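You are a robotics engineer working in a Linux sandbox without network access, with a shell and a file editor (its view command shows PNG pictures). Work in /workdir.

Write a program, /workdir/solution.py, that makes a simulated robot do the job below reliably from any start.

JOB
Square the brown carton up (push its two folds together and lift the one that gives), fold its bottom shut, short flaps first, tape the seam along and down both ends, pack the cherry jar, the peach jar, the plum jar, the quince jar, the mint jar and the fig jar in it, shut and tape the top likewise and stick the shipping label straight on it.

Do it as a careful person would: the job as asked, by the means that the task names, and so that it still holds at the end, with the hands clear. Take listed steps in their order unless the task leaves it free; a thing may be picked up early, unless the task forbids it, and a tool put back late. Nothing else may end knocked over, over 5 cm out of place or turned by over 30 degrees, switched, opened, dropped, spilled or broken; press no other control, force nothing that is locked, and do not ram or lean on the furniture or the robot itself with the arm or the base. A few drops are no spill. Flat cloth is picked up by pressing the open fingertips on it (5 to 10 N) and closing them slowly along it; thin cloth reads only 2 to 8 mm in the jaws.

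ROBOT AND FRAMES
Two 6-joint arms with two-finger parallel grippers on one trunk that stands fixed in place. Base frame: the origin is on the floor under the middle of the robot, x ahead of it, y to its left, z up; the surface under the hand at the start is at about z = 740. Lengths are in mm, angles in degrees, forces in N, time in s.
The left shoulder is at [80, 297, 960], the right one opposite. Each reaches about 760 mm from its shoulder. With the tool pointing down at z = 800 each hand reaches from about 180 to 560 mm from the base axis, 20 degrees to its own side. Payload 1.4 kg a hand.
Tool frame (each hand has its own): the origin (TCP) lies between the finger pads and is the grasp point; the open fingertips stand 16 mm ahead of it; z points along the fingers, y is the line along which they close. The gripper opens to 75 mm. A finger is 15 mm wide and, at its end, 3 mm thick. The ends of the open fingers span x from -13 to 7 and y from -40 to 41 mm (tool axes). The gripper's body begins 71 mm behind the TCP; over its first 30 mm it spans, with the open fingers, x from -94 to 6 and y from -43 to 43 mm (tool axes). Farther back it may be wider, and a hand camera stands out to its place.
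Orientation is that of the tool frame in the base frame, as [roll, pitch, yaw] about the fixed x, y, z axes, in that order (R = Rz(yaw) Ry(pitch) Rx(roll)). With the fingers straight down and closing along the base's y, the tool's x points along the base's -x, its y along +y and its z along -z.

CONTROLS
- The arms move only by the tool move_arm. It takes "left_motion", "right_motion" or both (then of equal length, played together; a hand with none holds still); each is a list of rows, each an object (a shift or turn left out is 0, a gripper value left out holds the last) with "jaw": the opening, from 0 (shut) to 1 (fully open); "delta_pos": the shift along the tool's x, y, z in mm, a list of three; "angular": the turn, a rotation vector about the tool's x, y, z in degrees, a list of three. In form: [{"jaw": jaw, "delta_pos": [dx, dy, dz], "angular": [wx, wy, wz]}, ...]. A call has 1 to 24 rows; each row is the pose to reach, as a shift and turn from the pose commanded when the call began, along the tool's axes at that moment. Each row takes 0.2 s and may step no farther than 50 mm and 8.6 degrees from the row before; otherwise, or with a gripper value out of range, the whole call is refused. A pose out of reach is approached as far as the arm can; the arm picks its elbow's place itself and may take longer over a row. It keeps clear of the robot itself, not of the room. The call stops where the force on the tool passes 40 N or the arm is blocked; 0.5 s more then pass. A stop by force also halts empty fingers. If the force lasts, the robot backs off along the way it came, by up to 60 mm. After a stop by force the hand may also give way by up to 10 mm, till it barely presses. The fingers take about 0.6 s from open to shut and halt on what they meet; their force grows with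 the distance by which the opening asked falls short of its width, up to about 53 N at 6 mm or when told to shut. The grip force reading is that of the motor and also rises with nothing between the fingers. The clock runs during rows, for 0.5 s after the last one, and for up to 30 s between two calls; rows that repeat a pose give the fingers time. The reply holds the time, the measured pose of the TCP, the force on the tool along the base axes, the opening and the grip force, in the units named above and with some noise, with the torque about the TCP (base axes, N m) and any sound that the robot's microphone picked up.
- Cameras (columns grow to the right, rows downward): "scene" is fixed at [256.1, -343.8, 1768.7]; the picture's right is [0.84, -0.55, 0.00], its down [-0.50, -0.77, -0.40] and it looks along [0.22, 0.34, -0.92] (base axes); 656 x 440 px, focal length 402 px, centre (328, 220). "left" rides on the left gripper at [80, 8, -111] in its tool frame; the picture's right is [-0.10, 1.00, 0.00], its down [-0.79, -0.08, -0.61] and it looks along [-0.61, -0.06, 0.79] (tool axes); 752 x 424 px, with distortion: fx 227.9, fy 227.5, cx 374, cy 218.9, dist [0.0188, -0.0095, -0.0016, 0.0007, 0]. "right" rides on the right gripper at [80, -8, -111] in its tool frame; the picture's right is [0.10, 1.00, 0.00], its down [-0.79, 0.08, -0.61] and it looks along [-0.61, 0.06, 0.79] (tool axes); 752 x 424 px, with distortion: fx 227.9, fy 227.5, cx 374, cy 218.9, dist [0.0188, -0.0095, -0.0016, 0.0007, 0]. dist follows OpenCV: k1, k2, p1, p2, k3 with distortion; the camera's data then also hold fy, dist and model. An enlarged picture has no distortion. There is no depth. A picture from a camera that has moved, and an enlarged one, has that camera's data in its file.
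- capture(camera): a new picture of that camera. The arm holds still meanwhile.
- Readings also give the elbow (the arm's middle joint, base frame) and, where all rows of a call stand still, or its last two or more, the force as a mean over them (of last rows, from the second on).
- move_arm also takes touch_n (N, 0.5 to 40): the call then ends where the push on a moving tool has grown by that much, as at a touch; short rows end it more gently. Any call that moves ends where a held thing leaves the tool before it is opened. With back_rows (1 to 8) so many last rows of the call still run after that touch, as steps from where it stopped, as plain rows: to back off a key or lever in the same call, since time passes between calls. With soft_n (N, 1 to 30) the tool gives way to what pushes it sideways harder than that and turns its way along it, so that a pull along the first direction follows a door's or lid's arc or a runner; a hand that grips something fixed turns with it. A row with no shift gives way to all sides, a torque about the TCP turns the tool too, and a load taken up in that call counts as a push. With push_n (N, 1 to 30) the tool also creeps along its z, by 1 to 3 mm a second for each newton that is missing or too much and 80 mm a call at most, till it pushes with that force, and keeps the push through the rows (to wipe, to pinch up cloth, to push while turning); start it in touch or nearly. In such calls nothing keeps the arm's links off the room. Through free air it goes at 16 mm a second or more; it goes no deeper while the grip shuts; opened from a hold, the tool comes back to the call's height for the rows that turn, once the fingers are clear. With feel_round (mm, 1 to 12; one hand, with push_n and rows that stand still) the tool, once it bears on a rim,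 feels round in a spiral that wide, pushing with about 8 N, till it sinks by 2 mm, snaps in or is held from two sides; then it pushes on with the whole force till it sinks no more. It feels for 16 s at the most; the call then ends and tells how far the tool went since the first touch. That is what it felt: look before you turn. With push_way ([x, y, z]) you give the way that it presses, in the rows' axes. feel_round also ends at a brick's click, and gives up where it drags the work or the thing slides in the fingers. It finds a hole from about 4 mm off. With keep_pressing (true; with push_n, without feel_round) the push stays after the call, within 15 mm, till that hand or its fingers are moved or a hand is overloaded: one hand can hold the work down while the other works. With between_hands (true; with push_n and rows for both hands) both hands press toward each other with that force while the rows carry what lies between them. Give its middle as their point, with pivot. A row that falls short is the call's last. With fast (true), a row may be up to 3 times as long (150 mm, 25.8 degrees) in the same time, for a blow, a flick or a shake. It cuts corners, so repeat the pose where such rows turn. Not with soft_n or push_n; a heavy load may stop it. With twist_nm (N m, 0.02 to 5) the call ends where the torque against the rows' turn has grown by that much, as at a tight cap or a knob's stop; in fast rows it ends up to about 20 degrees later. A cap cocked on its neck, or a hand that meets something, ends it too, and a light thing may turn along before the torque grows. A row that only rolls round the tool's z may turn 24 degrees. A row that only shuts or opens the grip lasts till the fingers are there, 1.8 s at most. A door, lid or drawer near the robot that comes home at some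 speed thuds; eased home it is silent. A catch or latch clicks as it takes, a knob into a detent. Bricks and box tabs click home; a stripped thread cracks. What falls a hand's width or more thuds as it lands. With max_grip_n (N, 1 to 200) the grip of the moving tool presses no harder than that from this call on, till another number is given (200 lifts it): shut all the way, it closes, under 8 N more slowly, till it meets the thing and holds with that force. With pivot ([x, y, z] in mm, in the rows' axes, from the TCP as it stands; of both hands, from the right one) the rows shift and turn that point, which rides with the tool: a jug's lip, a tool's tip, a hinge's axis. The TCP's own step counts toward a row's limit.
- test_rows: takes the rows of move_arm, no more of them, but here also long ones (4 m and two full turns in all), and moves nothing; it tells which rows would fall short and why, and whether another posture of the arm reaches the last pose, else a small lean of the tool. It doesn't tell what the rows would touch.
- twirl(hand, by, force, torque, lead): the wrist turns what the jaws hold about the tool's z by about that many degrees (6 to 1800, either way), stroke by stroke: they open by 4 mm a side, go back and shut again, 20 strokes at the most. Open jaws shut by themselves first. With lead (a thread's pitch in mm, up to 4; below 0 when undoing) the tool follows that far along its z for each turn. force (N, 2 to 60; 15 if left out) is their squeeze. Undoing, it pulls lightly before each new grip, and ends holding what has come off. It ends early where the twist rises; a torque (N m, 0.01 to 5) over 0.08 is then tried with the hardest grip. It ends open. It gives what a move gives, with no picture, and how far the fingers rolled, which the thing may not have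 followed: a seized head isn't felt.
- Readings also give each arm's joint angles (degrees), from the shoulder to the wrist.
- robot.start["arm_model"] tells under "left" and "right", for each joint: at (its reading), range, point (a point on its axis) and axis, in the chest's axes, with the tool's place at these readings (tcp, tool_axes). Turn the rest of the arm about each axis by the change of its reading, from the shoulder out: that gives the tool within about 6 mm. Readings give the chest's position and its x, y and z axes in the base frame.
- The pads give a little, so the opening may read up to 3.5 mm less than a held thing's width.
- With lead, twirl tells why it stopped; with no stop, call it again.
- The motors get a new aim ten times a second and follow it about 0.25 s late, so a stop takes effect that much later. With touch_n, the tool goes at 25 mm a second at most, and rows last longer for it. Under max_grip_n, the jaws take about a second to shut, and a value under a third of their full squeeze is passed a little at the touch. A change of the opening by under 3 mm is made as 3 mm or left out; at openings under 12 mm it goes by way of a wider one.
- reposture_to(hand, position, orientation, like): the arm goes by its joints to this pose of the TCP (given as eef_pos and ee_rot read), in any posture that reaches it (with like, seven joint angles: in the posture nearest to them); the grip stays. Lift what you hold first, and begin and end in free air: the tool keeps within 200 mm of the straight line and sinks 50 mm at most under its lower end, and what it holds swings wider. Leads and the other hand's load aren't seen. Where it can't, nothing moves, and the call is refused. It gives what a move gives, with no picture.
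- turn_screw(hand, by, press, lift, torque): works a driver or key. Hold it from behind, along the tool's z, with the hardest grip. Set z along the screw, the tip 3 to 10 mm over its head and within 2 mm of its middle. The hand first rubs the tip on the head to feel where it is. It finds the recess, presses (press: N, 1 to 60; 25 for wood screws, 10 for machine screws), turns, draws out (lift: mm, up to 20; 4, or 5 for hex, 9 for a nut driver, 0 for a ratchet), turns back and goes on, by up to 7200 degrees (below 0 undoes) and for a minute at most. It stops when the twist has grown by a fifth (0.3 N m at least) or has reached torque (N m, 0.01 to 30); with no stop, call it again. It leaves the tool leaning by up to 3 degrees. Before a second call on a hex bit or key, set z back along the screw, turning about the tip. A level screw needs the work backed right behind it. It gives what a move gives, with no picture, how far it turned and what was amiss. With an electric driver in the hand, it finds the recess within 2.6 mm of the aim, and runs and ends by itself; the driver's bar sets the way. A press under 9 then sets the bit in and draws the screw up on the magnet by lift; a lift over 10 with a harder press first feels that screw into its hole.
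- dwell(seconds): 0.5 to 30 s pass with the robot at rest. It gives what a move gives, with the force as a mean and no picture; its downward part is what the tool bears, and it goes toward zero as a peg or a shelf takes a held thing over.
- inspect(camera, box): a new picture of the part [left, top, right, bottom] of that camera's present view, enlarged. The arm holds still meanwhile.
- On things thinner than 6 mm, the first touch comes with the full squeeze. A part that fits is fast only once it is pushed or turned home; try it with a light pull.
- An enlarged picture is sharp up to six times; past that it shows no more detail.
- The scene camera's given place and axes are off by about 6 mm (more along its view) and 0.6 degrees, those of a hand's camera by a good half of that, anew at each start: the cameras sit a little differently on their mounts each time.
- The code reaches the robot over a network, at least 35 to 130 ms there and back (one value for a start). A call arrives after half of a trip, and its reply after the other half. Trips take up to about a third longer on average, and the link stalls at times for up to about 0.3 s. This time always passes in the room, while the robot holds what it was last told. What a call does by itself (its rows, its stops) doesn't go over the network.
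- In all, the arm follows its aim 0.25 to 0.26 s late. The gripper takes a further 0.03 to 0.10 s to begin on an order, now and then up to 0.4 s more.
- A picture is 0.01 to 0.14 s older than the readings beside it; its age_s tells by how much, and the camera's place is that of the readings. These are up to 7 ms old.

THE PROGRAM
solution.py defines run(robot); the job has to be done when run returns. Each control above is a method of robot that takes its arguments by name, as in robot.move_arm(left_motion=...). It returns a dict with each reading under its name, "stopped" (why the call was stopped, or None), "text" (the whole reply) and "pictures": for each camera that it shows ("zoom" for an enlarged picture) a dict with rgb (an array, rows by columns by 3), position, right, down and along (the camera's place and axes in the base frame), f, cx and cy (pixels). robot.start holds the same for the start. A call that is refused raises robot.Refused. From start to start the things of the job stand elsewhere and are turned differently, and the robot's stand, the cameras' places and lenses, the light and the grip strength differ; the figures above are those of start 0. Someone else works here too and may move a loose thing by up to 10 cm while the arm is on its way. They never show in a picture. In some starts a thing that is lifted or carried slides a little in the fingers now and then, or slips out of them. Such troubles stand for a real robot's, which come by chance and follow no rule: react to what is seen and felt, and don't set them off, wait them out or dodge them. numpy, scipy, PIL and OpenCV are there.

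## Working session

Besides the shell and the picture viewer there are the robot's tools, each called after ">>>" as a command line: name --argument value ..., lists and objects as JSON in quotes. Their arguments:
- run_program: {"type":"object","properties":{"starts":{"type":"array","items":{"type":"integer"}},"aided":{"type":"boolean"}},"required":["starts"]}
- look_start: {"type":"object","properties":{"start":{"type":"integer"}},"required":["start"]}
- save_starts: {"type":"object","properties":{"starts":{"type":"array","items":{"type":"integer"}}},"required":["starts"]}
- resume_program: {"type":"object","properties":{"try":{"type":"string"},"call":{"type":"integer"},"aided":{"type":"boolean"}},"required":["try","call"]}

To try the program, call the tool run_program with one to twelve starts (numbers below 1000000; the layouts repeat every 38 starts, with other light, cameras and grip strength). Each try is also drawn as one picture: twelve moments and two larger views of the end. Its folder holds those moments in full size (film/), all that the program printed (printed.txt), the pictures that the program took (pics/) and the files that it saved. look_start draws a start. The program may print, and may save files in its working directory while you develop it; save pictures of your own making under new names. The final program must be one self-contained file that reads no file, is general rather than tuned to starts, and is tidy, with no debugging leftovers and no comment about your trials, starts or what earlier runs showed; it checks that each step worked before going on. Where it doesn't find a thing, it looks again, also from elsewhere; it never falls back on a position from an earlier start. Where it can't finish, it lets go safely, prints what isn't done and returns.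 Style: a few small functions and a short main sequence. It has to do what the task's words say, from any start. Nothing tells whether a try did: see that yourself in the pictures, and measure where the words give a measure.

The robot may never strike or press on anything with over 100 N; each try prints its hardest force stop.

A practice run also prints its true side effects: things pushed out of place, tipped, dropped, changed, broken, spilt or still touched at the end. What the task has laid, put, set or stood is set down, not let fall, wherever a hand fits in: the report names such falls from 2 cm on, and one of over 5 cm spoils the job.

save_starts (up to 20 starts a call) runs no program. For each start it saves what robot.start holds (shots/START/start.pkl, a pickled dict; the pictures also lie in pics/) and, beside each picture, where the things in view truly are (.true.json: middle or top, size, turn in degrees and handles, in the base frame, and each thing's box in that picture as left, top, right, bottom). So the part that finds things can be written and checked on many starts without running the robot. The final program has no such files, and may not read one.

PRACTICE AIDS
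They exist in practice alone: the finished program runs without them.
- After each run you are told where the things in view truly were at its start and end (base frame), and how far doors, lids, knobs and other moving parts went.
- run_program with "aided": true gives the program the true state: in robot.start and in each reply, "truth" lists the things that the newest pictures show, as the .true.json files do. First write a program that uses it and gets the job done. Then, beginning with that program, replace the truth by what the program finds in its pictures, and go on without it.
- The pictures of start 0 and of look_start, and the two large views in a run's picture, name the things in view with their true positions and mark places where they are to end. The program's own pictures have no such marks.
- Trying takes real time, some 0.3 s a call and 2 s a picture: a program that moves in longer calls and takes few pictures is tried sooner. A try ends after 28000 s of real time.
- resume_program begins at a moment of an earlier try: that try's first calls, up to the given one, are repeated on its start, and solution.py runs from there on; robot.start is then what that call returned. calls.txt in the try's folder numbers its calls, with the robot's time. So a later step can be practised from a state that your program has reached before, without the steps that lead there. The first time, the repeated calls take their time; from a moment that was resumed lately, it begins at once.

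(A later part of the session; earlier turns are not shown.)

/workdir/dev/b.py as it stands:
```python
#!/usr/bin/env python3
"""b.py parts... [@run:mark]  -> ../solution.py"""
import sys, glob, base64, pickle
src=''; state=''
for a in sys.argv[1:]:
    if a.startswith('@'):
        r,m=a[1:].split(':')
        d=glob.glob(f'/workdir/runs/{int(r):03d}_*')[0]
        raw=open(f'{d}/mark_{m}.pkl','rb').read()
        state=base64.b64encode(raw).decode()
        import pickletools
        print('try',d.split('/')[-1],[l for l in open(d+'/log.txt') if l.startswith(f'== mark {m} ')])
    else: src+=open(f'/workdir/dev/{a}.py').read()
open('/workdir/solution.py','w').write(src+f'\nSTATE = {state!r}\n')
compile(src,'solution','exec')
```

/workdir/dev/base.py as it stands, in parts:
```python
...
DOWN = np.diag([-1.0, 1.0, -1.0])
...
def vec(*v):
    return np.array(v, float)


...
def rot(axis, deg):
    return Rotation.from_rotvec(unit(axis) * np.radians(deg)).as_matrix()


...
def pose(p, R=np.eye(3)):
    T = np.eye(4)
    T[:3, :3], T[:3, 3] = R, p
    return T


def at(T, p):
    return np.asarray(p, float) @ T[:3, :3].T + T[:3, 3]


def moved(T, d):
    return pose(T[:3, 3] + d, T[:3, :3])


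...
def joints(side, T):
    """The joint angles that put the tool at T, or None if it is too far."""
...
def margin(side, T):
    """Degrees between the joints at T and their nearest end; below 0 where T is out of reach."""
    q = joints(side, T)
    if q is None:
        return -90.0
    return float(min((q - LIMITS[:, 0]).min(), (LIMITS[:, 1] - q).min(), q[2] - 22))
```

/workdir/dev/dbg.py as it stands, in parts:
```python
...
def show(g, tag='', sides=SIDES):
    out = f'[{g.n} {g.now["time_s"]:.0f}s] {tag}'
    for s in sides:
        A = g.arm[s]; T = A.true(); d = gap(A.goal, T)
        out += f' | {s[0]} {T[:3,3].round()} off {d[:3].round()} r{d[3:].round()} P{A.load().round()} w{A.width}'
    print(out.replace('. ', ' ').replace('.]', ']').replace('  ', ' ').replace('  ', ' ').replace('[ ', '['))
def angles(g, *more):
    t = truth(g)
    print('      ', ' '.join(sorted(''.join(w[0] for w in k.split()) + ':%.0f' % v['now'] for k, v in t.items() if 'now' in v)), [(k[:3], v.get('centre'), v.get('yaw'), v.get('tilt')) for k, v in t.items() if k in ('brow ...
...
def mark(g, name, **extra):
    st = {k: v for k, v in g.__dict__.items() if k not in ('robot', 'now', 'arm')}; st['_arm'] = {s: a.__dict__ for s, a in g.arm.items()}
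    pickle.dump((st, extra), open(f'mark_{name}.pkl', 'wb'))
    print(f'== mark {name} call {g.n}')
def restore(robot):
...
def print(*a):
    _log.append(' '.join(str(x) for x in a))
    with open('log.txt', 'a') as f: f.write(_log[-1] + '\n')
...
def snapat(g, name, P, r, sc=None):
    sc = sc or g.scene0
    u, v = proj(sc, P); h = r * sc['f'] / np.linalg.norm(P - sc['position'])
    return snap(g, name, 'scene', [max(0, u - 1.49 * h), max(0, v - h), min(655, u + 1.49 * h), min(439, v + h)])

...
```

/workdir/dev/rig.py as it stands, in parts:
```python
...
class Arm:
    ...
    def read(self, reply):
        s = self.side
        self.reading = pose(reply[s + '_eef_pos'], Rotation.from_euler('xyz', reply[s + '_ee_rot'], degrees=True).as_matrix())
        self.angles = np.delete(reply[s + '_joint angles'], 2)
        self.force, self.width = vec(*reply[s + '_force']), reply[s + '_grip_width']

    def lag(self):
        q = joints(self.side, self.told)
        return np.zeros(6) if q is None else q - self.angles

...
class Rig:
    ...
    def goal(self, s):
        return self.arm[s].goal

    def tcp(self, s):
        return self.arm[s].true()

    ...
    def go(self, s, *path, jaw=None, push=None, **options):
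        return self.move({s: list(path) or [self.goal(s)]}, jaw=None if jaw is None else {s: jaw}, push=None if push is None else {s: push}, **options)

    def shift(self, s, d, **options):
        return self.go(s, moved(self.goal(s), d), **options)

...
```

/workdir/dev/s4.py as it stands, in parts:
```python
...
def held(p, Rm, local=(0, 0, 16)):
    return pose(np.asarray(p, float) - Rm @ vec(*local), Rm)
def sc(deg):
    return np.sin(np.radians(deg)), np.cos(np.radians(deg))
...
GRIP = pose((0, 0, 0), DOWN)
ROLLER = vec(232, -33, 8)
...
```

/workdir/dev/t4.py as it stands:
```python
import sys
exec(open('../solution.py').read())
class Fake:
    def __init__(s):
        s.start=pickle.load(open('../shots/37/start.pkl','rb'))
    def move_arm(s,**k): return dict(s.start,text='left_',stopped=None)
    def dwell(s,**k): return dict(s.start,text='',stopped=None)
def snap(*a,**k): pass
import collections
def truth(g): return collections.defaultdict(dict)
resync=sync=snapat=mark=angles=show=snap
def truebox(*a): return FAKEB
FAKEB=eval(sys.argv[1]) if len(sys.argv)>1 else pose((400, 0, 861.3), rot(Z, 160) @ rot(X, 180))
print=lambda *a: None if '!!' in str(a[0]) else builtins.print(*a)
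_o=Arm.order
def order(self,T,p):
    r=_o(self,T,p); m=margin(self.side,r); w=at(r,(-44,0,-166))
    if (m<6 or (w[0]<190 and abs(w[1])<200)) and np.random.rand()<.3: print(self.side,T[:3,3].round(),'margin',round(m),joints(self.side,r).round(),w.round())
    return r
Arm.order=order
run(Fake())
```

```bash
cd /workdir/dev; cat s1.py s2.py; cat cal1.py; cat ortho.py; cat ../shots/37/pics/000_scene.true.json | head -c 6000
```

```text
L, R = SIDES
def held(p, Rm, local=(0, 0, 16)):
    return pose(np.asarray(p, float) - Rm @ vec(*local), Rm)
def sc(deg):
    return np.sin(np.radians(deg)), np.cos(np.radians(deg))

def square(g, x0, yl, yl2):
    RL = lambda t: rot(X,-t)@rot(Y,-5)@DOWN
    RR = lambda t: rot(X,t)@rot(Y,-20)@DOWN
    def stop(y, z=744, t=34): return held((x0, y, z), RL(t))
    def hook(y, z, t): return held((x0, y, z), RR(t), (0, -22.5, 16))
    def corner(th, y, t, deep):
        s, c = sc(th)
        return hook(y-220-150*c-3*s, 743+(150+8)*s-deep, t)
    def both(l, r, f, down, **o): return g.move({L:l, R:r}, push={L:(0,-f*.6,-down),R:(0,f,0)}, **o)
    def shove(y, z, t): return held((x0, y, z), RR(t))
    def arc(th, t, deep):
        s, c = sc(th)
        return shove(yl+6-220-150*c-3*s-4, 743+150*s-deep, t)
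    g.move({L: stop(yl+9, 860, 32), R: shove(yl-380, 860, 5)}, jaw={L:0,R:0})
    g.move({L: stop(yl+9, 741, 32), R: shove(yl-380, 742, 5)}, step=15); show(g)
    l0 = stop(yl+9, 740, 32)
    both(l0, shove(yl-368, 742, 5), 8, 10, step=3); show(g,'in')
    both(l0, shove(yl-365, 790, 5), 10, 10, step=8); show(g,'lift')
    both([l0]*3, [shove(yl-362, 792, 8)]*3, 25, 15); show(g,'load'); snap(g,'a0'); angles(g)
    both(l0, shove(yl-360, 796, 20), 25, 15, swing=3); show(g,'pop'); snap(g,'a0'); angles(g)
    both(l0, shove(yl-358, 800, 30), 25, 15, swing=3); show(g,'pop'); snap(g,'a1'); angles(g)
    both(l0, [arc(a, 30, 3) for a in (26,30,35,40)], 6, 8); show(g,40); snap(g,'a2'); angles(g)
    both(l0, [arc(a, 30, 3+(a-40)*.2) for a in range(45,86,5)], 3, 6); show(g,85); snap(g,'a2b'); angles(g)
    both(l0, [arc(a, 30, 3+(a-40)*.2) for a in range(75,24,-10)]+[moved(arc(25,25,0),(0,-20,0)), moved(arc(25,20,0),(0,-20,40))], 0, 3); show(g,25); snap(g,'a2c'); angles(g)
    g.go(R, moved(corner(25, yl+6, 24, 0),(0,-20,35)), jaw=45)
    g.go(R, moved(corner(25, yl+6, 24, 0),(0,-20,-10)), corner(25, yl+6, 24, 8)); show(g,'V')
    both([stop(yl+9, 740, 32)], [corner(30+10*k, yl+6, 24, 8+k) for k in range(0,7)], 3, 0, step=12); show(g,90); snap(g,'a2d'); angles(g)
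    both([stop(yl+9, 745, 34), stop(yl2+3, 745, 34)], [corner(90, yl+6, 24, 14), corner(90, yl2, 24, 14)], 3, 0, step=12); show(g,90); snap(g,'a3'); angles(g)
    mark(g,'d0')
    def press(th, t):
        s, c = sc(th)
        return held((x0, yl2-220-150*c+42, 746+150*s), RR(t), (0, 24, 16))
    g.go(R, press(93, 20), push=(0,2,-10), step=5); show(g,'press'); snap(g,'a4'); angles(g)
    g.go(L, moved(g.goal(L),(0,30,5)), stop(yl2+130, 900), stop(yl2+160, 960), push=(0,0,0)); snap(g,'a5'); angles(g)
    g.go(R, *[press(a, 20-(a-90)*.4) for a in range(95,151,5)], step=8); show(g,150); snap(g,'a6'); angles(g)
    mark(g,'d60')
    g.go(R, *[press(a, 20-(a-90)*.4) for a in range(145,99,-5)], step=8, push=(0,0,-6)); show(g,100); snap(g,'a7'); angles(g)
    g.go(R, press(92, 19), moved(press(90, 19),(0,0,10)),  moved(press(90, 19),(0,-10,60)), step=8, push=(0,0,0))
L, R = SIDES
def held(p, Rm, local=(0, 0, 16)):
    return pose(np.asarray(p, float) - Rm @ vec(*local), Rm)
def sc(deg):
    return np.sin(np.radians(deg)), np.cos(np.radians(deg))
def lying(C):
    return C @ pose((0, 0, 78.5), np.column_stack([Y, Z, X]))
def rested(B):
    corners = at(B, [(i * 113, j * 78.5, k * 121.3) for i in (-1, 1) for j in (-1, 1) for k in (-1, 1)])
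    return moved(B, (0, 0, TABLE - corners[:, 2].min()))

def square(g, C, shift, goal):
    """C: frame on the table under the front wall's middle, x along the tube toward its top, y toward the left fold."""
    E = 42
    skew = lambda e: rot(Y, e) @ rot(Z, 22) @ frame(X, -Y)
    Rr = skew(E)
    way = lambda *v: C[:3, :3] @ vec(*v)
    def stop(y, z, t=32): return C @ held((-15, y, z), rot(X, -t) @ DOWN)
    def hook(x, z, jaw=22): return C @ held((x, -150, z), Rr, (7, jaw / 2, 16))
    def flap(th, dy=0, e=E):
        s, c = sc(th)
        return C @ held(vec(-46, dy - 150 * c, 5.3 + 150 * s) + rot(Y, e) @ vec(-48, 0, 0), skew(e))
    hold = lambda z: C @ held((0, 20, z), rot(X, -25) @ rot(Y, -10) @ DOWN)
    g.move({L: hold(120), R: hook(-135, 120)}, jaw={L: 0, R: 22})
    g.move({L: hold(10), R: hook(-135, 3.5)}, push={L: (0, 0, -5)}, step=20); g.go(L, push=(0, 0, -15)); show(g)
    g.go(R, hook(-114, 3.5), step=5); show(g, 'at'); snap(g, 'a0', R)
    g.go(R, hook(-114, 17), hook(-100, 26), hook(-88, 34), step=4); show(g, 'in'); snap(g, 'a1', R)
    g.go(R, flap(2), jaw=0, step=3, hold=2); show(g, 'pinch'); snap(g, 'a2'); angles(g)
    mark(g, 'pinch')
    g.go(L, hold(40), stop(119, 30), stop(119, 0), push=(0, 0, 0), step=15); g.go(L, push=(0, 0, -8))
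    g.go(R, flap(2, 6), push=way(0, 6, 0), step=3)
    g.go(R, *[flap(a, 6) for a in range(5, 31, 3)]); show(g, 30); snap(g, 'a3'); angles(g)
    g.go(R, *[flap(a, 6) for a in range(35, 91, 5)], push=way(0, 3, 0)); show(g, 90); snap(g, 'a4'); angles(g)
    g.move({L: [stop(119, 5), stop(113 + shift, 5)], R: [flap(90, 6), flap(90, shift)]}, push={L: way(0, -3, 0)}, step=12); show(g, 'over'); snap(g, 'a5'); angles(g)
    g.go(R, flap(95, shift), push=way(0, 2, -8), step=4)
    g.go(L, stop(143 + shift, 10), stop(240 + shift, 160), stop(270 + shift, 190), push=(0, 0, 0)); snap(g, 'a6'); angles(g)
    g.go(R, *[flap(a, shift) for a in range(100, 151, 5)], push=(0, 0, -5)); show(g, 150); snap(g, 'a7'); angles(g)
    g.go(R, *[flap(a, shift) for a in range(145, 89, -5)], push=(0, 0, 0)); show(g, 90); truebox(g, 'a8')
    mark(g, 'square')
    B0 = lying(C @ pose((0, shift, 0)))
    grip = lambda e: inv(B0) @ flap(90, shift, e)
    def stage(s, yaw, e):
        return rested(pose(B0[:3, 3] + s * (goal[:3, 3] - B0[:3, 3]), rot(Z, yaw) @ rot(C[:3, 1], 90 * s) @ B0[:3, :3])) @ grip(e)
    g.go(R, *[stage(s, 0, E - (E + 12) * s) for s in np.linspace(.1, 1, 10)], step=15); show(g, 'up'); truebox(g, 'a9')
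    g.go(R, *[moved(stage(1, -110 * s, -12 + 12 * s), (0, 0, 3)) for s in np.linspace(.1, 1, 10)], stage(1, -110, 3), step=15); truebox(g, 'b0')
    g.grip(R, 30); g.shift(R, (0, 0, 50))
from base import *
import pickle,glob,sys
from scipy.optimize import least_squares
from scipy.ndimage import map_coordinates, gaussian_filter1d
np.set_printoptions(precision=1,suppress=True,linewidth=200)
def campose(p): return pose(p['position'],Rotation.from_matrix(np.column_stack([p['right'],p['down'],p['along']])).as_matrix())
def proj(p,C,P):
    d=at(inv(C),P); z=np.maximum(d[...,2],1); x=d[...,0]/z;y=d[...,1]/z
    r2=np.minimum(x*x+y*y,4)
    k1,k2,p1,p2,k3=p.get('dist',np.zeros(5))
    s=1+k1*r2+k2*r2*r2
    return np.stack([p['cx']+p['f']*(x*s+2*p1*x*y+p2*(r2+2*x*x)),p['cy']+p.get('fy',p['f'])*(y*s+p1*(r2+2*y*y)+2*p2*x*y)],-1)
def seg(a,b,n,ch,inward):
    a,b=vec(*a),vec(*b); t=(np.arange(n)+.5)/n
    return [(a+(b-a)*s,unit(b-a),vec(*inward),ch) for s in t]
def model(tr,C,sh):
    E=[]; c=C[:3,3]
    zt=lambda y: 752.5 if y<70 else 751-(y-70)*.035
    for sx in (-1,1):
        near=(c[0]-440)*sx>120
        for (y0,y1,l) in ((-140,60,sh[0]),(80,210,sh[1])):
            if near: E+=seg((440+sx*l,y0,zt(y0)),(440+sx*l,y1,zt(y1)),10,3,(-sx,0,0))
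            else: E+=seg((440+sx*l,y0,zt(y0)),(440+sx*l,y1,zt(y1)),10,0,(-sx,0,0))
        if c[1]>-150: E+=seg((440+sx*55,-150+sh[2],752.5),(440+sx*112,-150+sh[2],752.5),6,0,(0,1,0))
        if c[1]<220: E+=seg((440+sx*55,220-sh[3],746),(440+sx*112,220-sh[3],746),6,0,(0,-1,0))
    for t in tr:
        if t['name'].endswith('jar') and c[2]>850:
            for a in np.arange(10)*.628:
                d=vec(np.cos(a),np.sin(a),0); E.append((vec(*t['centre'][:2],801)+sh[4]*d,np.cross(Z,d),-d,1))
    for s in (-1,1):
        E+=seg((475,-390+38*s,815),(575,-390+38*s,815),6,2,(0,-s,0)); E+=seg((525+57*s,-420,815),(525+57*s,-360,815),5,2,(-s,0,0))
    return [np.array(x) for x in zip(*E)]
def chans(rgb):
    f=cv2.GaussianBlur(rgb.astype('f4'),(0,0),.6); R,G,B=f.transpose(2,0,1)
    return np.array([(R-B)*1.0+.3*R,B*1.,(R+G+B)/3,R*1.0])
def measure(p,C,M,ch,rad,hand):
    P,T,N,k=M
    u=proj(p,C,P); t=proj(p,C,P+T)-u; n=np.stack([-t[:,1],t[:,0]],1); n/=np.linalg.norm(n,axis=1)[:,None]+1e-9
    n*=np.sign(((proj(p,C,P+N)-u)*n).sum(1))[:,None]
    s=np.arange(-rad-2,rad+2.01,.25); S=u[:,None]+s[None,:,None]*n[:,None]
    prof=map_coordinates(ch,[np.broadcast_to(k[:,None],S.shape[:2]),S[...,1]-.5*0,S[...,0]-.5*0],order=1,mode='nearest')
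    g=gaussian_filter1d(prof,2,axis=1,order=1)[:,8:-8]*4; s=s[8:-8]
    i=(g*np.exp(-(s/rad)**2*.5)).argmax(1); st=g[np.arange(len(i)),i]
    h,w=ch.shape[1:]
    ok=(st>8)&(u[:,0]>8)&(u[:,0]<w-8)&(u[:,1]>4)&(u[:,1]<h-4)&(at(inv(C),P)[:,2]>30)&(i>0)&(i<len(s)-1)
    if hand: ok&=~((u[:,1]>185)&(np.abs(u[:,0]-374)<18+(u[:,1]-185)*.85))
    return ok,u+s[i][:,None]*n,n
def delta(C,x): return C@pose(x[:3],turn(x[3:]))
def solve(p,C,tr,sh,hand=True):
    ch=chans(p['rgb'])
    R,G,B=p['rgb'].astype('f4').transpose(2,0,1); q=(R-B)/(R+G+B+20)
    card=cv2.GaussianBlur(((q>.1)&(q<.27)&(R>90)).astype('f4')-(q<-.05),(0,0),2)
    gx,gy=np.meshgrid(np.arange(290,600,10),np.arange(-180,260,10)); gx=gx.ravel();gy=gy.ravel()
    G3=np.stack([gx,gy,0*gx+750],1); w=np.where((abs(gx-440)<120)&(gy>-150)&(gy<220),1,-1.5)
    def score(x):
        u=proj(p,delta(C,np.r_[0,0,0,x]),G3); return -(map_coordinates(card,[u[:,1],u[:,0]],order=1)*w).sum()
    from scipy.optimize import minimize
    best=min((minimize(score,x0,method='Nelder-Mead',options=dict(initial_simplex=x0+np.vstack([np.zeros(3),2*np.eye(3)]),xatol=.05,fatol=.5)) for x0 in (np.zeros(3),)),key=lambda r:r.fun)
    x=np.r_[0,0,0,best.x]
    for rad in (9,7,5,4,3,2,2):
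        M=model(tr,delta(C,x),sh); ok,U,n=measure(p,delta(C,x),M,ch,rad,hand)
        f=lambda x: np.r_[((proj(p,delta(C,x),M[0][ok])-U[ok])*n[ok]).sum(1),x[:3]/100,x[3:]/30]
        r=least_squares(f,x,loss='cauchy',f_scale=rad/5); x=r.x
    sd=np.sqrt(np.diag(np.linalg.inv(r.jac.T@r.jac)))*.4
    return delta(C,x),M,ok,U,n,np.median(abs(r.fun)),sd
if __name__=='__main__':
  for st in (29,37):
    d=f'../runs/009_start{st}'; tr={}
    fs=sorted(glob.glob(d+'/left*.pkl')+glob.glob(d+'/right*.pkl')); Ds=[pickle.load(open(f,'rb')) for f in fs]
    for D in Ds:
        for t in D['now']['truth']: tr[t['name']]=t
    tr=list(tr.values()); sh=vec(121.3,117.2,1.9,2.8,19.7)
    for it in range(1):
        res=[solve(D['pic'],campose(D['pic']),tr,sh) for D in Ds]
        def f(s):
            out=[]
            for D,(C,M,ok,U,n,e,sd) in zip(Ds,res):
                out.append(((proj(D['pic'],C,model(tr,C,s)[0][ok])-U[ok])*n[ok]).sum(1))
            return np.concatenate(out)
        sh=least_squares(f,sh,loss='cauchy',f_scale=.5).x; print(sh)
    out=[];ims=[]
    for fn,D,(C,M,ok,U,n,e,sd) in zip(fs,Ds,res):
        s='left' if 'left' in fn else 'right'; now=D['now']
        T=pose(now[s+'_eef_pos'],Rotation.from_euler('xyz',now[s+'_ee_rot'],degrees=True).as_matrix())
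        Tt=C@inv(campose(D['pic']))@T
        out.append(dict(s=s,T=T,Tt=Tt,C=C,C0=campose(D['pic']),q=np.delete(now[s+'_joint angles'],2),sd=sd,e=e,n=ok.sum(),aim=D["aim"][s],sgn=D["aim"]["sgn"],F=now[s+"_force"],M=now[s+"_ft_torque"]))
        qt=joints(s,Tt)
        if 0: print(fn[-11:-4],ok.sum(),round(e,2),round(max(sd[:3]),1),'dp',Tt[:3,3]-T[:3,3],'dr',rotvec(T[:3,:3].T@Tt[:3,:3]),'dq',None if qt is None else qt-joints(s,T))
        im=D['pic']['rgb'][:,:,::-1].copy()
        for u in proj(D['pic'],C,M[0][ok]): cv2.circle(im,tuple(int(round(v)) for v in u),1,(255,0,255),-1)
        ims.append(im)
    pickle.dump(out,open(f'cal{st}.pkl','wb'))
  cv2.imwrite('../pics/a.png',np.vstack([np.hstack(ims[0:2]),np.hstack(ims[22:24])]))
import sys,pickle,cv2,numpy as np
src=open('base.py').read()+open('rig.py').read(); exec(src)
d=pickle.load(open(sys.argv[1],'rb')); p=d['pic']; z=float(sys.argv[2]); x0,x1,y0,y1=map(float,sys.argv[3:7]); k=float(sys.argv[7])
C=pose(p['position'],np.column_stack([p['right'],p['down'],p['along']]))
if 'dist' in p:
    s=sys.argv[8]; A=Arm.__new__(Arm); A.__dict__.update(d['arm'][s]); F,J=faults(s,A.angles)
    T=nudged(A.reading,F@A.fault+J@A.slack()); C=T@inv(A.reading)@C
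xs,ys=np.meshgrid(np.arange(x0,x1,1/k),np.arange(y1,y0,-1/k)); P=np.stack([xs,ys,0*xs+z],-1).reshape(-1,3)
Q=at(inv(C),P); K=np.array([[p.get('fx',p['f']),0,p['cx']],[0,p.get('fy',p['f']),p['cy']],[0,0,1.]])
uv=cv2.projectPoints(Q,np.zeros(3),np.zeros(3),K,np.array(p.get('dist',[0]*5),float))[0].reshape(xs.shape+(2,)).astype(np.float32)
im=cv2.remap(p['rgb'][:,:,::-1].copy(),uv[...,0],uv[...,1],cv2.INTER_CUBIC)
for x in np.arange(np.ceil(x0/50)*50,x1,50): cv2.line(im,(int((x-x0)*k),0),(int((x-x0)*k),9999),(255,255,255),1); cv2.putText(im,str(int(x)),(int((x-x0)*k)+2,12),0,.45,(0,255,255),1)
for y in np.arange(np.ceil(y0/50)*50,y1,50): cv2.line(im,(0,int((y1-y)*k)),(9999,int((y1-y)*k)),(255,255,255),1); cv2.putText(im,str(int(y)),(2,int((y1-y)*k)-2),0,.45,(0,255,255),1)
cv2.imwrite(sys.argv[-1],im); print(C[:3,3])
{"time_s": 0.0, "things": [{"name": "brown carton", "centre": [440.0, 110.0, 742.0], "size": [220.0, 91.0, 4.0], "yaw": -90.0, "tilt": 0, "foot_top_z": [740.0, 743.0]}, {"name": "cherry jar", "centre": [634.0, 268.0, 770.0], "size": [50.0, 50.0, 61.0], "yaw": 34.0, "tilt": 0, "foot_top_z": [740.0, 801.0], "box": [365, 154, 383, 180]}, {"name": "brown carton inside", "top": [400.0, 110.0, 818.0], "size": [208.0, 138.0], "yaw": -90.0}, {"name": "peach jar", "centre": [479.0, 336.0, 770.0], "size": [50.0, 50.0, 61.0], "yaw": -90.0, "tilt": 0, "foot_top_z": [740.0, 801.0], "box": [309, 151, 326, 176]}, {"name": "plum jar", "centre": [425.0, 478.0, 770.0], "size": [50.0, 50.0, 61.0], "yaw": -170.0, "tilt": 0, "foot_top_z": [740.0, 801.0]}, {"name": "quince jar", "centre": [345.0, 316.0, 770.0], "size": [50.0, 50.0, 61.0], "yaw": 68.0, "tilt": 0, "foot_top_z": [740.0, 801.0]}, {"name": "mint jar", "centre": [628.0, 180.0, 770.0], "size": [50.0, 50.0, 61.0], "yaw": 109.0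, "tilt": 0, "foot_top_z": [740.0, 801.0], "box": [374, 171, 393, 198]}, {"name": "fig jar", "centre": [629.0, 368.0, 770.0], "size": [50.0, 50.0, 61.0], "yaw": 34.0, "tilt": 0, "foot_top_z": [740.0, 801.0], "box": [352, 137, 369, 162]}, {"name": "shipping label", "centre": [525.0, -390.0, 815.0], "size": [76.0, 114.0, 0.0], "yaw": -90.0, "tilt": 0, "foot_top_z": [814.0, 816.0], "box": [418, 337, 498, 394]}, {"name": "brown carton back bottom flap", "centre": [356.0, -40.0, 751.0], "handles": [[326.0, -76.0, 751.0]], "moves": "turns", "axis": [0.0, -1.0, 0.0], "pivot": [394.0, -40.0, 751.0], "now": 0.0, "shut_open": [90.0, 0.0], "box": [286, 234, 342, 308]}, {"name": "brown carton right bottom flap", "centre": [360.0, -75.0, 744.0], "handles": [[330.0, -51.0, 744.0]], "moves": "turns", "axis": [0.0, 1.0, -0.03], "pivot": [398.0, -75.0, 744.0], "now": -0.0, "shut_open": [90.0, 0.0], "box": [310, 299, 342, 309]}, {"name": "brown carton left bottom flap", "centre": [360.0, 145.0, 748.0], "handles": [[330.0, 121.0, 749.0]], "moves": "turns", "axis": [0.0, -1.0, 0.03], "pivot": [398.0, 145.0, 748.0], "now": 0.0, "shut_open": [90.0, 0.0], "box": [278, 199, 316, 239]}, {"name": "brown carton front bottom flap", "centre": [356.0, 110.0, 742.0], "handles": [[326.0, 146.0, 742.0]], "moves": "turns", "axis": [0.0, 1.0, 0.0], "pivot": [394.0, 110.0, 742.0], "now": 0.0, "shut_open": [90.0, 0.0], "box": [276, 212, 314, 262]}, {"name": "brown carton back wall", "centre": [440.0, -40.0, 751.0], "moves": "turns", "axis": [-1.0, 0.0, 0.0], "pivot": [440.0, -150.0, 749.0], "now": 178.0, "shut_open": [90.0, 0.0], "box": [314, 225, 381, 300]}, {"name": "brown carton right wall", "centre": [440.0, -75.0, 744.0], "moves": "turns", "axis": [-1.0, 0.0, 0.0], "pivot": [440.0, 0.0, 743.0], "now":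 2.0, "shut_open": [90.0, 0.0], "box": [344, 292, 376, 301]}, {"name": "brown carton left wall", "centre": [440.0, 145.0, 748.0], "moves": "turns", "axis": [-1.0, 0.0, 0.0], "pivot": [440.0, 70.0, 749.0], "now": 2.0, "shut_open": [90.0, 0.0], "box": [302, 193, 347, 232]}]}
```

>>> look_start --start 37

```text
time_s: 0.0
left_eef_pos: [288.4, 272.4, 964.0]
left_ee_rot: [179.7, 0.4, 179.5]
left_force: [-1.0, 1.6, 0.3]
left_ft_torque: [-0.01, 0.0, -0.01]
left_grip_width: 75.0
left_grip_force: 0.0
left_joint angles: [6.1, 0.2, 0.0, 107.9, 71.5, 90.4, 5.6]
left_elbow: [81.1, 298.0, 1224.0]
right_eef_pos: [273.2, -2.2, 965.5]
right_ee_rot: [179.5, 0.0, -179.5]
right_force: [-0.2, -0.1, -0.1]
right_ft_torque: [0.0, 0.0, 0.03]
right_grip_width: 75.0
right_grip_force: 0.0
right_joint angles: [49.1, 27.0, 0.0, 74.3, 78.3, 89.6, 48.5]
right_elbow: [152.3, -194.0, 1195.0]
chest position: [0.1, 0.1, 960.2]
chest axes: [[1.0, 0.0, 0.0], [0.0, 1.0, 0.0], [0.0, 0.0, 1.0]]
pictures: runs/033_start37/pics/000_scene.png, runs/033_start37/pics/000_right.png, runs/033_start37/pics/000_left.png
```

View /workdir/runs/033_start37/pics/000_scene.png

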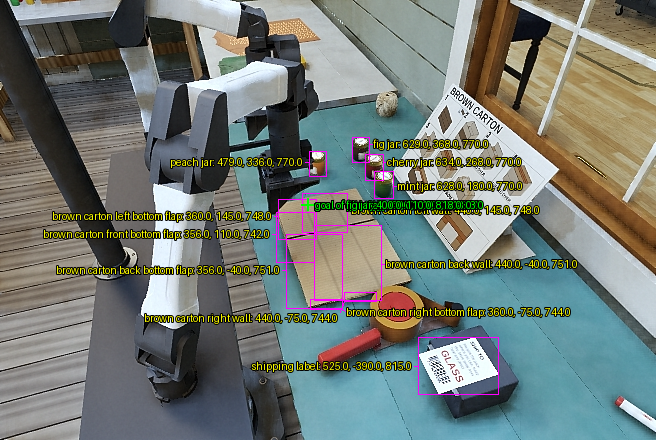

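```bash
cd /workdir/dev; ls ../runs/032_start37 ../runs/029_start37; python3 ortho.py ../runs/029_start37/gun1.pkl 765 290 650 -330 -150 3 right ../pics/a.png; cat ../runs/032_start37/printed.txt | tail -40 | cut -c1-400
```

```text
../runs/029_start37:
a0.pkl
a0.png
a1.pkl
a1.png
calls.txt
f15.pkl
f15.png
f30.pkl
f30.png
f45.pkl
f45.png
f60.pkl
f60.png
f75.pkl
f75.png
f90.pkl
f90.png
film
film.png
gun0.pkl
gun0.png
gun1.pkl
gun1.png
gun2.pkl
gun2.png
log.txt
mark_longs.pkl
mark_turned.pkl
pics
printed.txt
solution.py

../runs/032_start37:
a0.pkl
a0.png
a1.pkl
a1.png
calls.txt
f15.pkl
f15.png
f30.pkl
f30.png
f45.pkl
f45.png
f60.pkl
f60.png
f75.pkl
f75.png
f90.pkl
f90.png
film
film.png
g0.pkl
g0.png
lifted.pkl
lifted.png
log.txt
mark_gun.pkl
mark_longs.pkl
mark_turned.pkl
pics
printed.txt
solution.py
[ 392.87846103 -256.36752414  959.95317502]
```

View /workdir/pics/a.png

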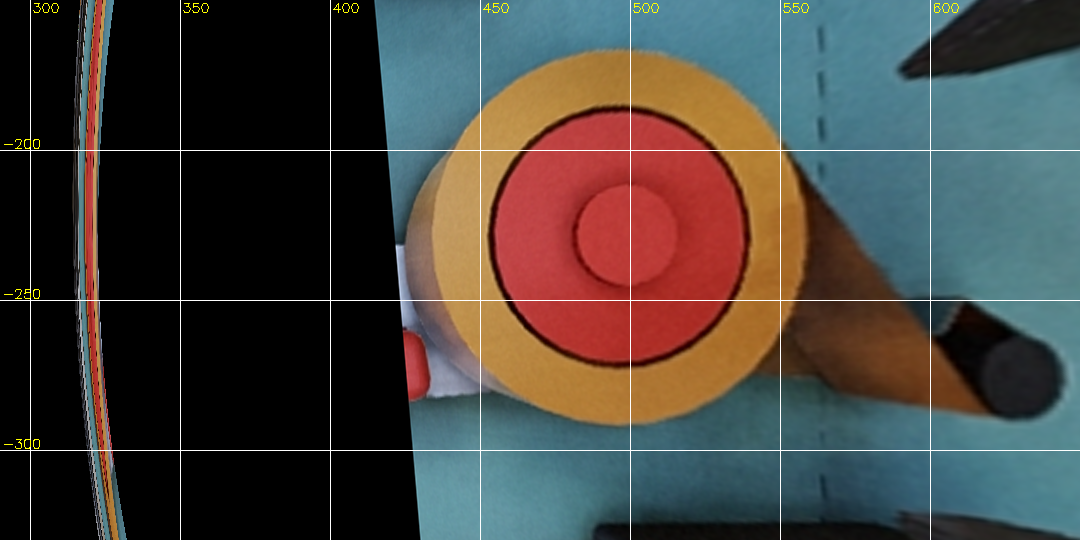

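```bash
cd /workdir; cat runs/032_start37/log.txt | cut -c1-260; ls runs/*/ | grep -i board | head; ls pics
```

```text
       bbf:-1 bw:93 fbf:-0 lbf:85 ltf:0 lw:87 rbf:84 rtf:-0 rw:87 [('bro', [320.0, -10.0, 861.0], -87.0, 90)]
       box [397.3  -9.  861.2] x [ -5. 100.  -0.] z [   0.    0. -100.]
[97 272s] pinch | l [321 198 1052] off [0 4 -1] r[0 0 1] P[-1 1 1] w0.0 | r [475 -2 949] off [1 3 -1] r[1 -0 1] P[-0 -0 2] w2.5
       bbf:-0 btf:1 bw:92 fbf:-0 lbf:84 ltf:0 lw:88 rbf:84 rw:88 [('bro', [460.0, 45.0, 861.0], 160.0, 90)]
       box [431.  -26.4 861.2] x [ 93. -35.  -0.] z [  -0.   -0. -100.]
== mark turned call 102
   !! margin left [19.  45.2 33.6 89.4 61.9  6.1]
[103 284s] | l [450 74 980] off [-5 2 2] r[0 1 0] P[2 -3 -2] w0.0 | r [378 -120 976] off [-5 -4 -2] r[-1 1 -1] P[4 3 -4] w0.0
[105 286s] 15 | l [445 47 975] off [1 2 -2] r[1 -0 0] P[-2 -9 -2] w0.0 | r [396 -90 974] off [2 -2 -3] r[-1 -0 -1] P[4 8 -2] w0.0
       bbf:14 btf:1 bw:92 fbf:15 ftf:0 lbf:85 lw:88 rbf:84 rtf:-0 rw:88 [('bro', [461.0, 47.0, 861.0], 160.0, 90)]
[107 287s] 30 | l [438 33 969] off [-1 1 -3] r[1 0 0] P[-2 -8 -2] w0.0 | r [400 -78 968] off [2 -3 -4] r[-1 -0 -1] P[4 7 -3] w0.0
       bbf:29 btf:1 bw:90 fbf:31 ftf:0 lbf:85 lw:90 rbf:85 rw:90 [('bro', [459.0, 47.0, 861.0], 159.0, 90)]
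[109 289s] 45 | l [434 21 959] off [-1 1 -4] r[1 1 -0] P[-1 -6 -2] w0.0 | r [403 -65 958] off [0 -1 -5] r[-2 -0 -1] P[2 4 -3] w0.0
       bbf:45 bw:90 fbf:46 ftf:-0 lbf:87 lw:90 rbf:87 rw:90 [('bro', [459.0, 46.0, 861.0], 159.0, 90)]
[111 290s] 60 | l [431 12 947] off [-0 1 -5] r[1 0 0] P[-1 -4 -3] w0.0 | r [409 -56 947] off [3 -1 -5] r[-1 -0 -1] P[1 3 -4] w0.0
       bbf:62 bw:90 fbf:62 ftf:-0 lbf:88 lw:90 rbf:88 rw:90 [('bro', [459.0, 46.0, 861.0], 159.0, 90)]
[113 291s] 75 | l [429 6 934] off [-0 0 -4] r[0 0 0] P[-1 -2 -4] w0.0 | r [411 -49 931] off [3 -1 -7] r[-1 0 -1] P[-0 0 -3] w0.0
       bbf:79 btf:2 bw:90 fbf:78 ftf:-0 lbf:89 lw:90 rbf:89 rw:90 [('bro', [458.0, 46.0, 861.0], 159.0, 90)]
[115 292s] 90 | l [428 4 921] off [0 1 -3] r[0 0 1] P[-0 -2 -7] w0.0 | r [412 -48 920] off [3 -1 -4] r[-1 0 -1] P[-1 2 -7] w0.0
       bbf:90 btf:2 bw:90 fbf:90 ftf:0 lbf:90 lw:90 rbf:90 rtf:-0 rw:90 [('bro', [459.0, 47.0, 861.0], 159.0, 90)]
       bbf:53 btf:2 bw:90 fbf:53 lbf:87 lw:90 rbf:87 rtf:-0 rw:90 [('bro', [459.0, 47.0, 861.0], 159.0, 90)]
       box [431.4 -25.3 861.2] x [ 94. -35.  -0.] z [  -0.   -0. -100.]
== mark longs call 121
[123 313s] at gun | r [358 -284 761] off [-2 -3 0] r[-1 0 1] P[1 -0 -3] w59.9
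[124 315s] held | r [360 -283 760] off [0 -2 -1] r[-1 -1 1] P[0 -1 -1] w21.8
[-0.1  0.5 -0.5 -0.1  0.3 -0.2]
[125 317s] lifted | r [350 -286 840] off [-10 -5 -1] r[-1 2 1] P[2 0 7] w21.8
[-0.  -0.5 -0.4 -0.5 -0.1 -0.3]
== mark gun call 126
board_zoom.png
a.png
b.png
m0.png
m1.png
m2.png
m3.png
m4.png
m5.png
m6.png
```

View /workdir/pics/board_zoom.png

```text
The path /workdir/pics/board_zoom.png does not exist. Please provide a valid path.
```

```bash
cd /workdir/dev; python3 -c "
import cv2,numpy as np
ims=[cv2.imread(f'../runs/029_start37/gun{i}.png') for i in (0,1,2)]+[cv2.imread('../runs/032_start37/lifted.png')]
for i in ims: print(i.shape)
h=max(i.shape[0] for i in ims); w=max(i.shape[1] for i in ims)
o=np.zeros((2*h,2*w,3),np.uint8)
for k,i in enumerate(ims): o[k//2*h:k//2*h+i.shape[0],k%2*w:k%2*w+i.shape[1]]=i
cv2.imwrite('../pics/b.png',o)"
```

```text
(424, 752, 3)
(424, 752, 3)
(424, 752, 3)
(440, 656, 3)
```

View /workdir/pics/b.png

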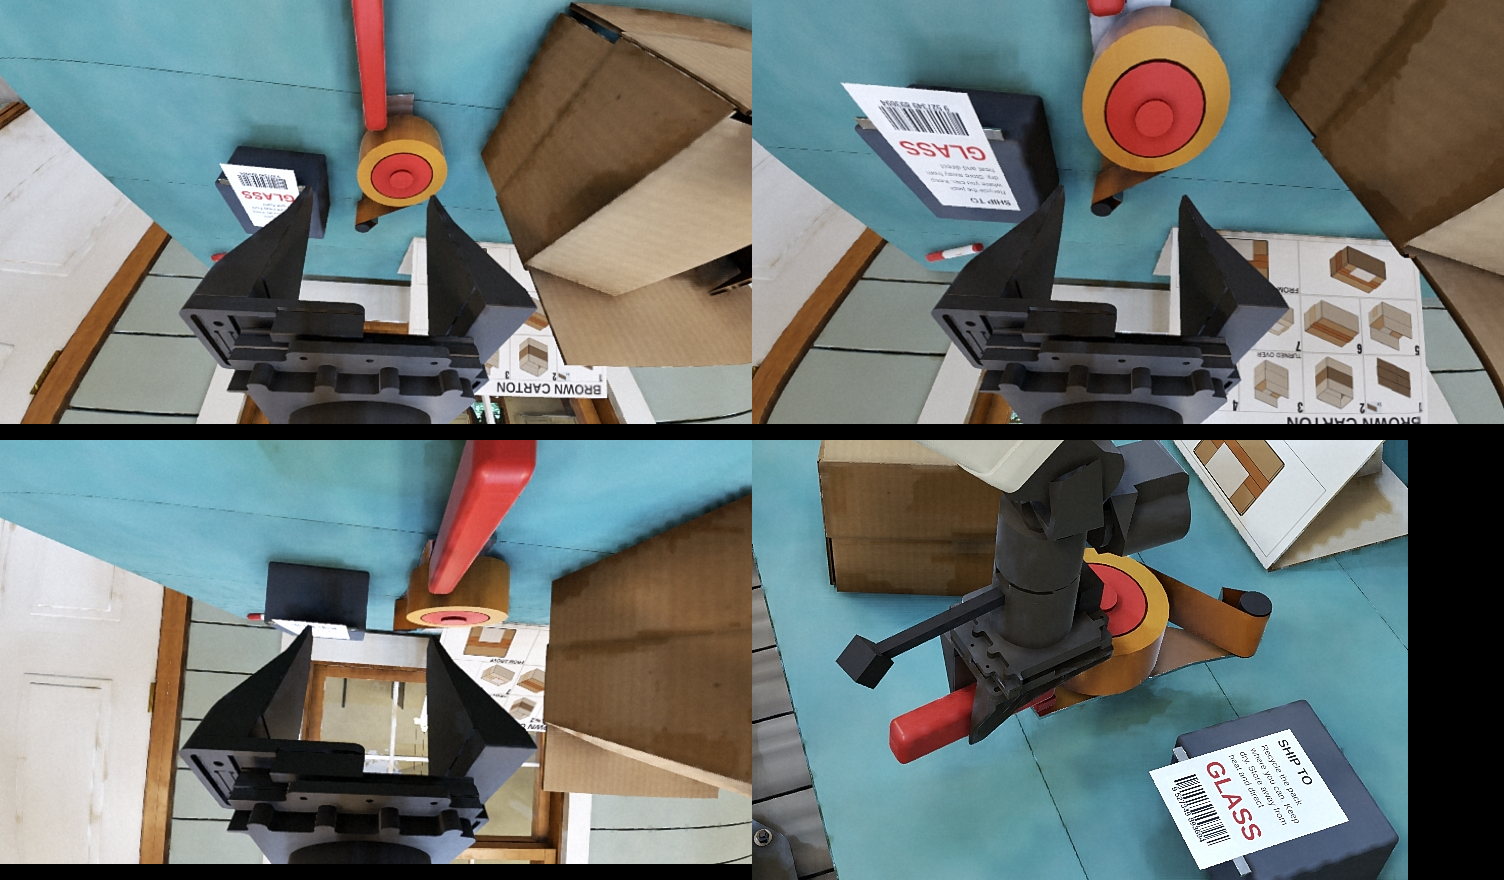

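```bash
cd /workdir/dev; cat > s5.py <<'EOF'
def gun_at(W, u, z, e, v=0):
    """TCP pose that puts the roller's middle at (u, v, z) of W with the handle raised by e from the near side."""
    si, co = sc(e)
    h = vec(-co, 0, si)
    return W @ held((u, v, z), np.column_stack([-h, np.cross(Y, h), -Y]), ROLLER) @ GRIP
def astride(W, ang, u, off=0, r=53, tilt=20):
    si, co = sc(ang)
    return W @ held((u, 0, 46 + r * co + (3.5 + off) * si), rot(Y, -tilt) @ DOWN, (-3, 0, 16)), 2 * (75 - r * si + 3.5 * co)
def press_seam(g, W, u):
    T, w = astride(W, 53, u)
    g.go(L, moved(T, (0, 0, 50)), moved(T, (0, 0, 10)), jaw=w)
    for a in (53, 65, 78, 90):
        T, w = astride(W, a, u)
        g.go(L, T, jaw=w, push=(0, 0, -(a - 45) * .45), step=6)
    show(g, 'pressed')
EOF
cat > e9.py <<'EOF'
def run(robot):
    g, ex = restore(robot); W = ex['W']
    A = g.arm[R]
    g.go(R, moved(g.goal(R), (0, 0, 170)), step=25); l1 = A.lag(); g.shift(R, (0, 0, 30)); g.shift(R, (0, 0, -30)); l2 = A.lag(); print('lags', l1.round(2).tolist(), l2.round(2).tolist())
    snapat(g, 'h0', at(g.tcp(R), (-215, -20, -20)), 50)
    A.spot = vec(-232, -33, -8); A.burden = (2.5, vec(-115, 10, -8))
    press_seam(g, W, -30); truebox(g, 'b0')
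    look = lambda n, u, z: (snapat(g, n, at(W, (u, 0, z)), 110), angles(g), show(g, n))
    g.go(R, gun_at(W, 110, 130, 80, -150), gun_at(W, 150, 100, 95, -40), gun_at(W, 150, 60, 100), gun_at(W, 140, 0, 105)); look('t0', 110, 40)
    mark(g, 'far', W=W)
    P = lambda u, z: W[:3, :3] @ vec(u, 0, z)
    g.go(R, gun_at(W, 125.5, 0, 105), push=P(-5, 0), step=4); look('t1', 110, 40)
    g.go(R, gun_at(W, 125.5, 25, 105), push=P(-5, 2), step=5); look('t2', 110, 40)
    g.go(R, gun_at(W, 125.5, 49, 105), step=5); look('t3', 110, 40)
    g.go(R, gun_at(W, 122, 58, 100), gun_at(W, 113.5, 61.5, 95), push=P(-3, -6), step=4); look('t4', 110, 40)
    g.go(R, gun_at(W, 80, 61.5, 88), push=P(-3, -12), step=5); look('t5', 80, 40)
    print(g.now['truth'])
    mark(g, 'top', W=W)
EOF
./b.py base rig calv dbg s4 s5 e9 @32:gun; python3 t4.py
```

```text
try 032_start37 ['== mark gun call 126\n']
lags [-45.2, -12.55, 5.74, 5.29, 0.02, -56.07] [-45.2, -13.15, 6.11, 2.86, 0.02, -56.01]
right [ 364. -278. 1019.] margin 1 [ 2. 18. 74. 87. 84. -3.] [ 407. -286. 1190.]
right [ 369. -275. 1027.] margin 0 [ 1. 21. 68. 88. 80. -2.] [ 422. -294. 1195.]
right [ 382. -265. 1051.] margin 0 [-3. 31. 50. 88. 70.  2.] [ 465. -322. 1206.]
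right [ 386. -262. 1059.] margin 0 [-4. 35. 44. 88. 67.  3.] [ 477. -332. 1209.]
right [ 390. -259. 1067.] margin 0 [-6. 39. 37. 88. 64.  5.] [ 489. -341. 1211.]
right [ 395. -255. 1075.] margin 0 [-7. 44. 28. 88. 60.  6.] [ 501. -351. 1212.]Traceback (most recent call last):
  File "/workdir/dev/t4.py", line 21, in <module>
    run(Fake())
    ~~~^^^^^^^^
  File "<string>", line 440, in run
  File "<string>", line 280, in go
  File "<string>", line 248, in move
  File "/workdir/dev/t4.py", line 17, in order
    r=_o(self,T,p); m=margin(self.side,r); w=at(r,(-44,0,-166))
  File "<string>", line 202, in order
Stuck: the right hand cannot reach [ 399. -252. 1082.]
```

```bash
cd /workdir/dev; cat > t6.py <<'EOF'
for f in 'base rig s4 s5'.split(): exec(open(f+'.py').read())
np.set_printoptions(precision=0, suppress=True, linewidth=200)
import sys
x,y,az=map(float,sys.argv[1:4])
W=pose((x,y,861.2),rot(Z,az))
for u,z,e in ((140,0,105),(140,0,95),(140,0,85),(125,49,105),(125,49,90),(113,61,90),(50,61,88),(0,61,85),(-60,61,85),(-113,61,85),(-113,61,60),(-125,49,45),(-125,0,45),(-125,0,35),(-125,0,25),(-125,0,60)):
    T=gun_at(W,u,z,e); print(u,z,e,T[:3,3],at(T,(-44,0,-166)),joints(R,T),round(margin(R,T)), at(T,(85,0,-125)), at(T,(65,0,0)))
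EOF
python3 t6.py 431 -25 -20.6
```

```text
140 0 105 [ 651.  -99. 1077.] [ 582. -250. 1034.] [   5.   49.   78.  -37.   26. -165.] -47 [ 628. -224. 1159.] [ 667. -105. 1140.]
140 0 95 [ 615.  -85. 1089.] [ 553. -239. 1046.] [   7.   42.   88.  -40.   28. -175.] -57 [ 578. -205. 1174.] [ 620.  -87. 1154.]
140 0 85 [ 577.  -71. 1095.] [ 522. -228. 1051.] [  9.  36.  98. -43.  29. 175.] -57 [ 526. -186. 1180.] [ 571.  -69. 1160.]
125 49 105 [ 637.  -94. 1126.] [ 568. -245. 1083.] [   6.   42.   79.  -31.   27. -165.] -47 [ 613. -219. 1208.] [ 653. -100. 1189.]
125 49 90 [ 582.  -73. 1142.] [ 523. -228. 1098.] [  9.  31.  92. -34.  29. 180.] -62 [ 538. -190. 1227.] [ 582.  -73. 1207.]
113 61 90 [ 570.  -69. 1154.] [ 512. -224. 1110.] [  9.  28.  94. -33.  30. 180.] -62 [ 526. -186. 1239.] [ 570.  -69. 1219.]
50 61 88 [ 504.  -44. 1155.] [ 447. -200. 1111.] [ 14.  16. 111. -38.  35. 178.] -60 [ 457. -160. 1240.] [ 502.  -43. 1220.]
0 61 85 [ 446.  -22. 1156.] [ 391. -179. 1112.] [ 20.   7. 123. -40.  41. 175.] -57 [ 395. -136. 1241.] [ 440.  -20. 1221.]
-60 61 85 [ 389.   -1. 1156.] [ 335. -158. 1112.] [ 27.  -2. 132. -40.  48. 175.] -57 [ 339. -115. 1241.] [ 384.    1. 1221.]
-113 61 85 [ 340.   18. 1156.] [ 285. -139. 1112.] [ 36. -10. 139. -39.  56. 175.] -57 [ 289.  -97. 1241.] [ 335.   20. 1221.]
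-113 61 60 [ 246.   53. 1140.] [ 208. -110. 1102.] [ 52. -18. 147. -40.  73. 150.] -32 [ 162.  -49. 1213.] [ 216.   64. 1196.]
-125 49 45 [ 185.   76. 1098.] [ 156.  -90. 1066.] [ 65. -15. 155. -50.  86. 135.] -17 [  85.  -20. 1158.] [ 142.   92. 1144.]
-125 0 45 [ 185.   76. 1049.] [ 156.  -90. 1017.] [ 65.  -2. 161. -69.  86. 135.] -17 [  85.  -20. 1109.] [ 142.   92. 1095.]
-125 0 35 [ 157.   87. 1021.] [132. -81. 996.] [ 72.   5. 162. -78.  92. 125.] -7 [  47.   -6. 1070.] [ 107.  105. 1059.]
-125 0 25 [133.  96. 989.] [112. -74. 971.] [ 77.  16. 163. -89.  98. 115.] -1 [  17.    6. 1025.] [  78.  116. 1017.]
-125 0 60 [ 235.   57. 1079.] [ 197. -106. 1041.] [ 55.  -7. 157. -60.  75. 150.] -32 [ 151.  -45. 1152.] [ 205.   69. 1135.]
```

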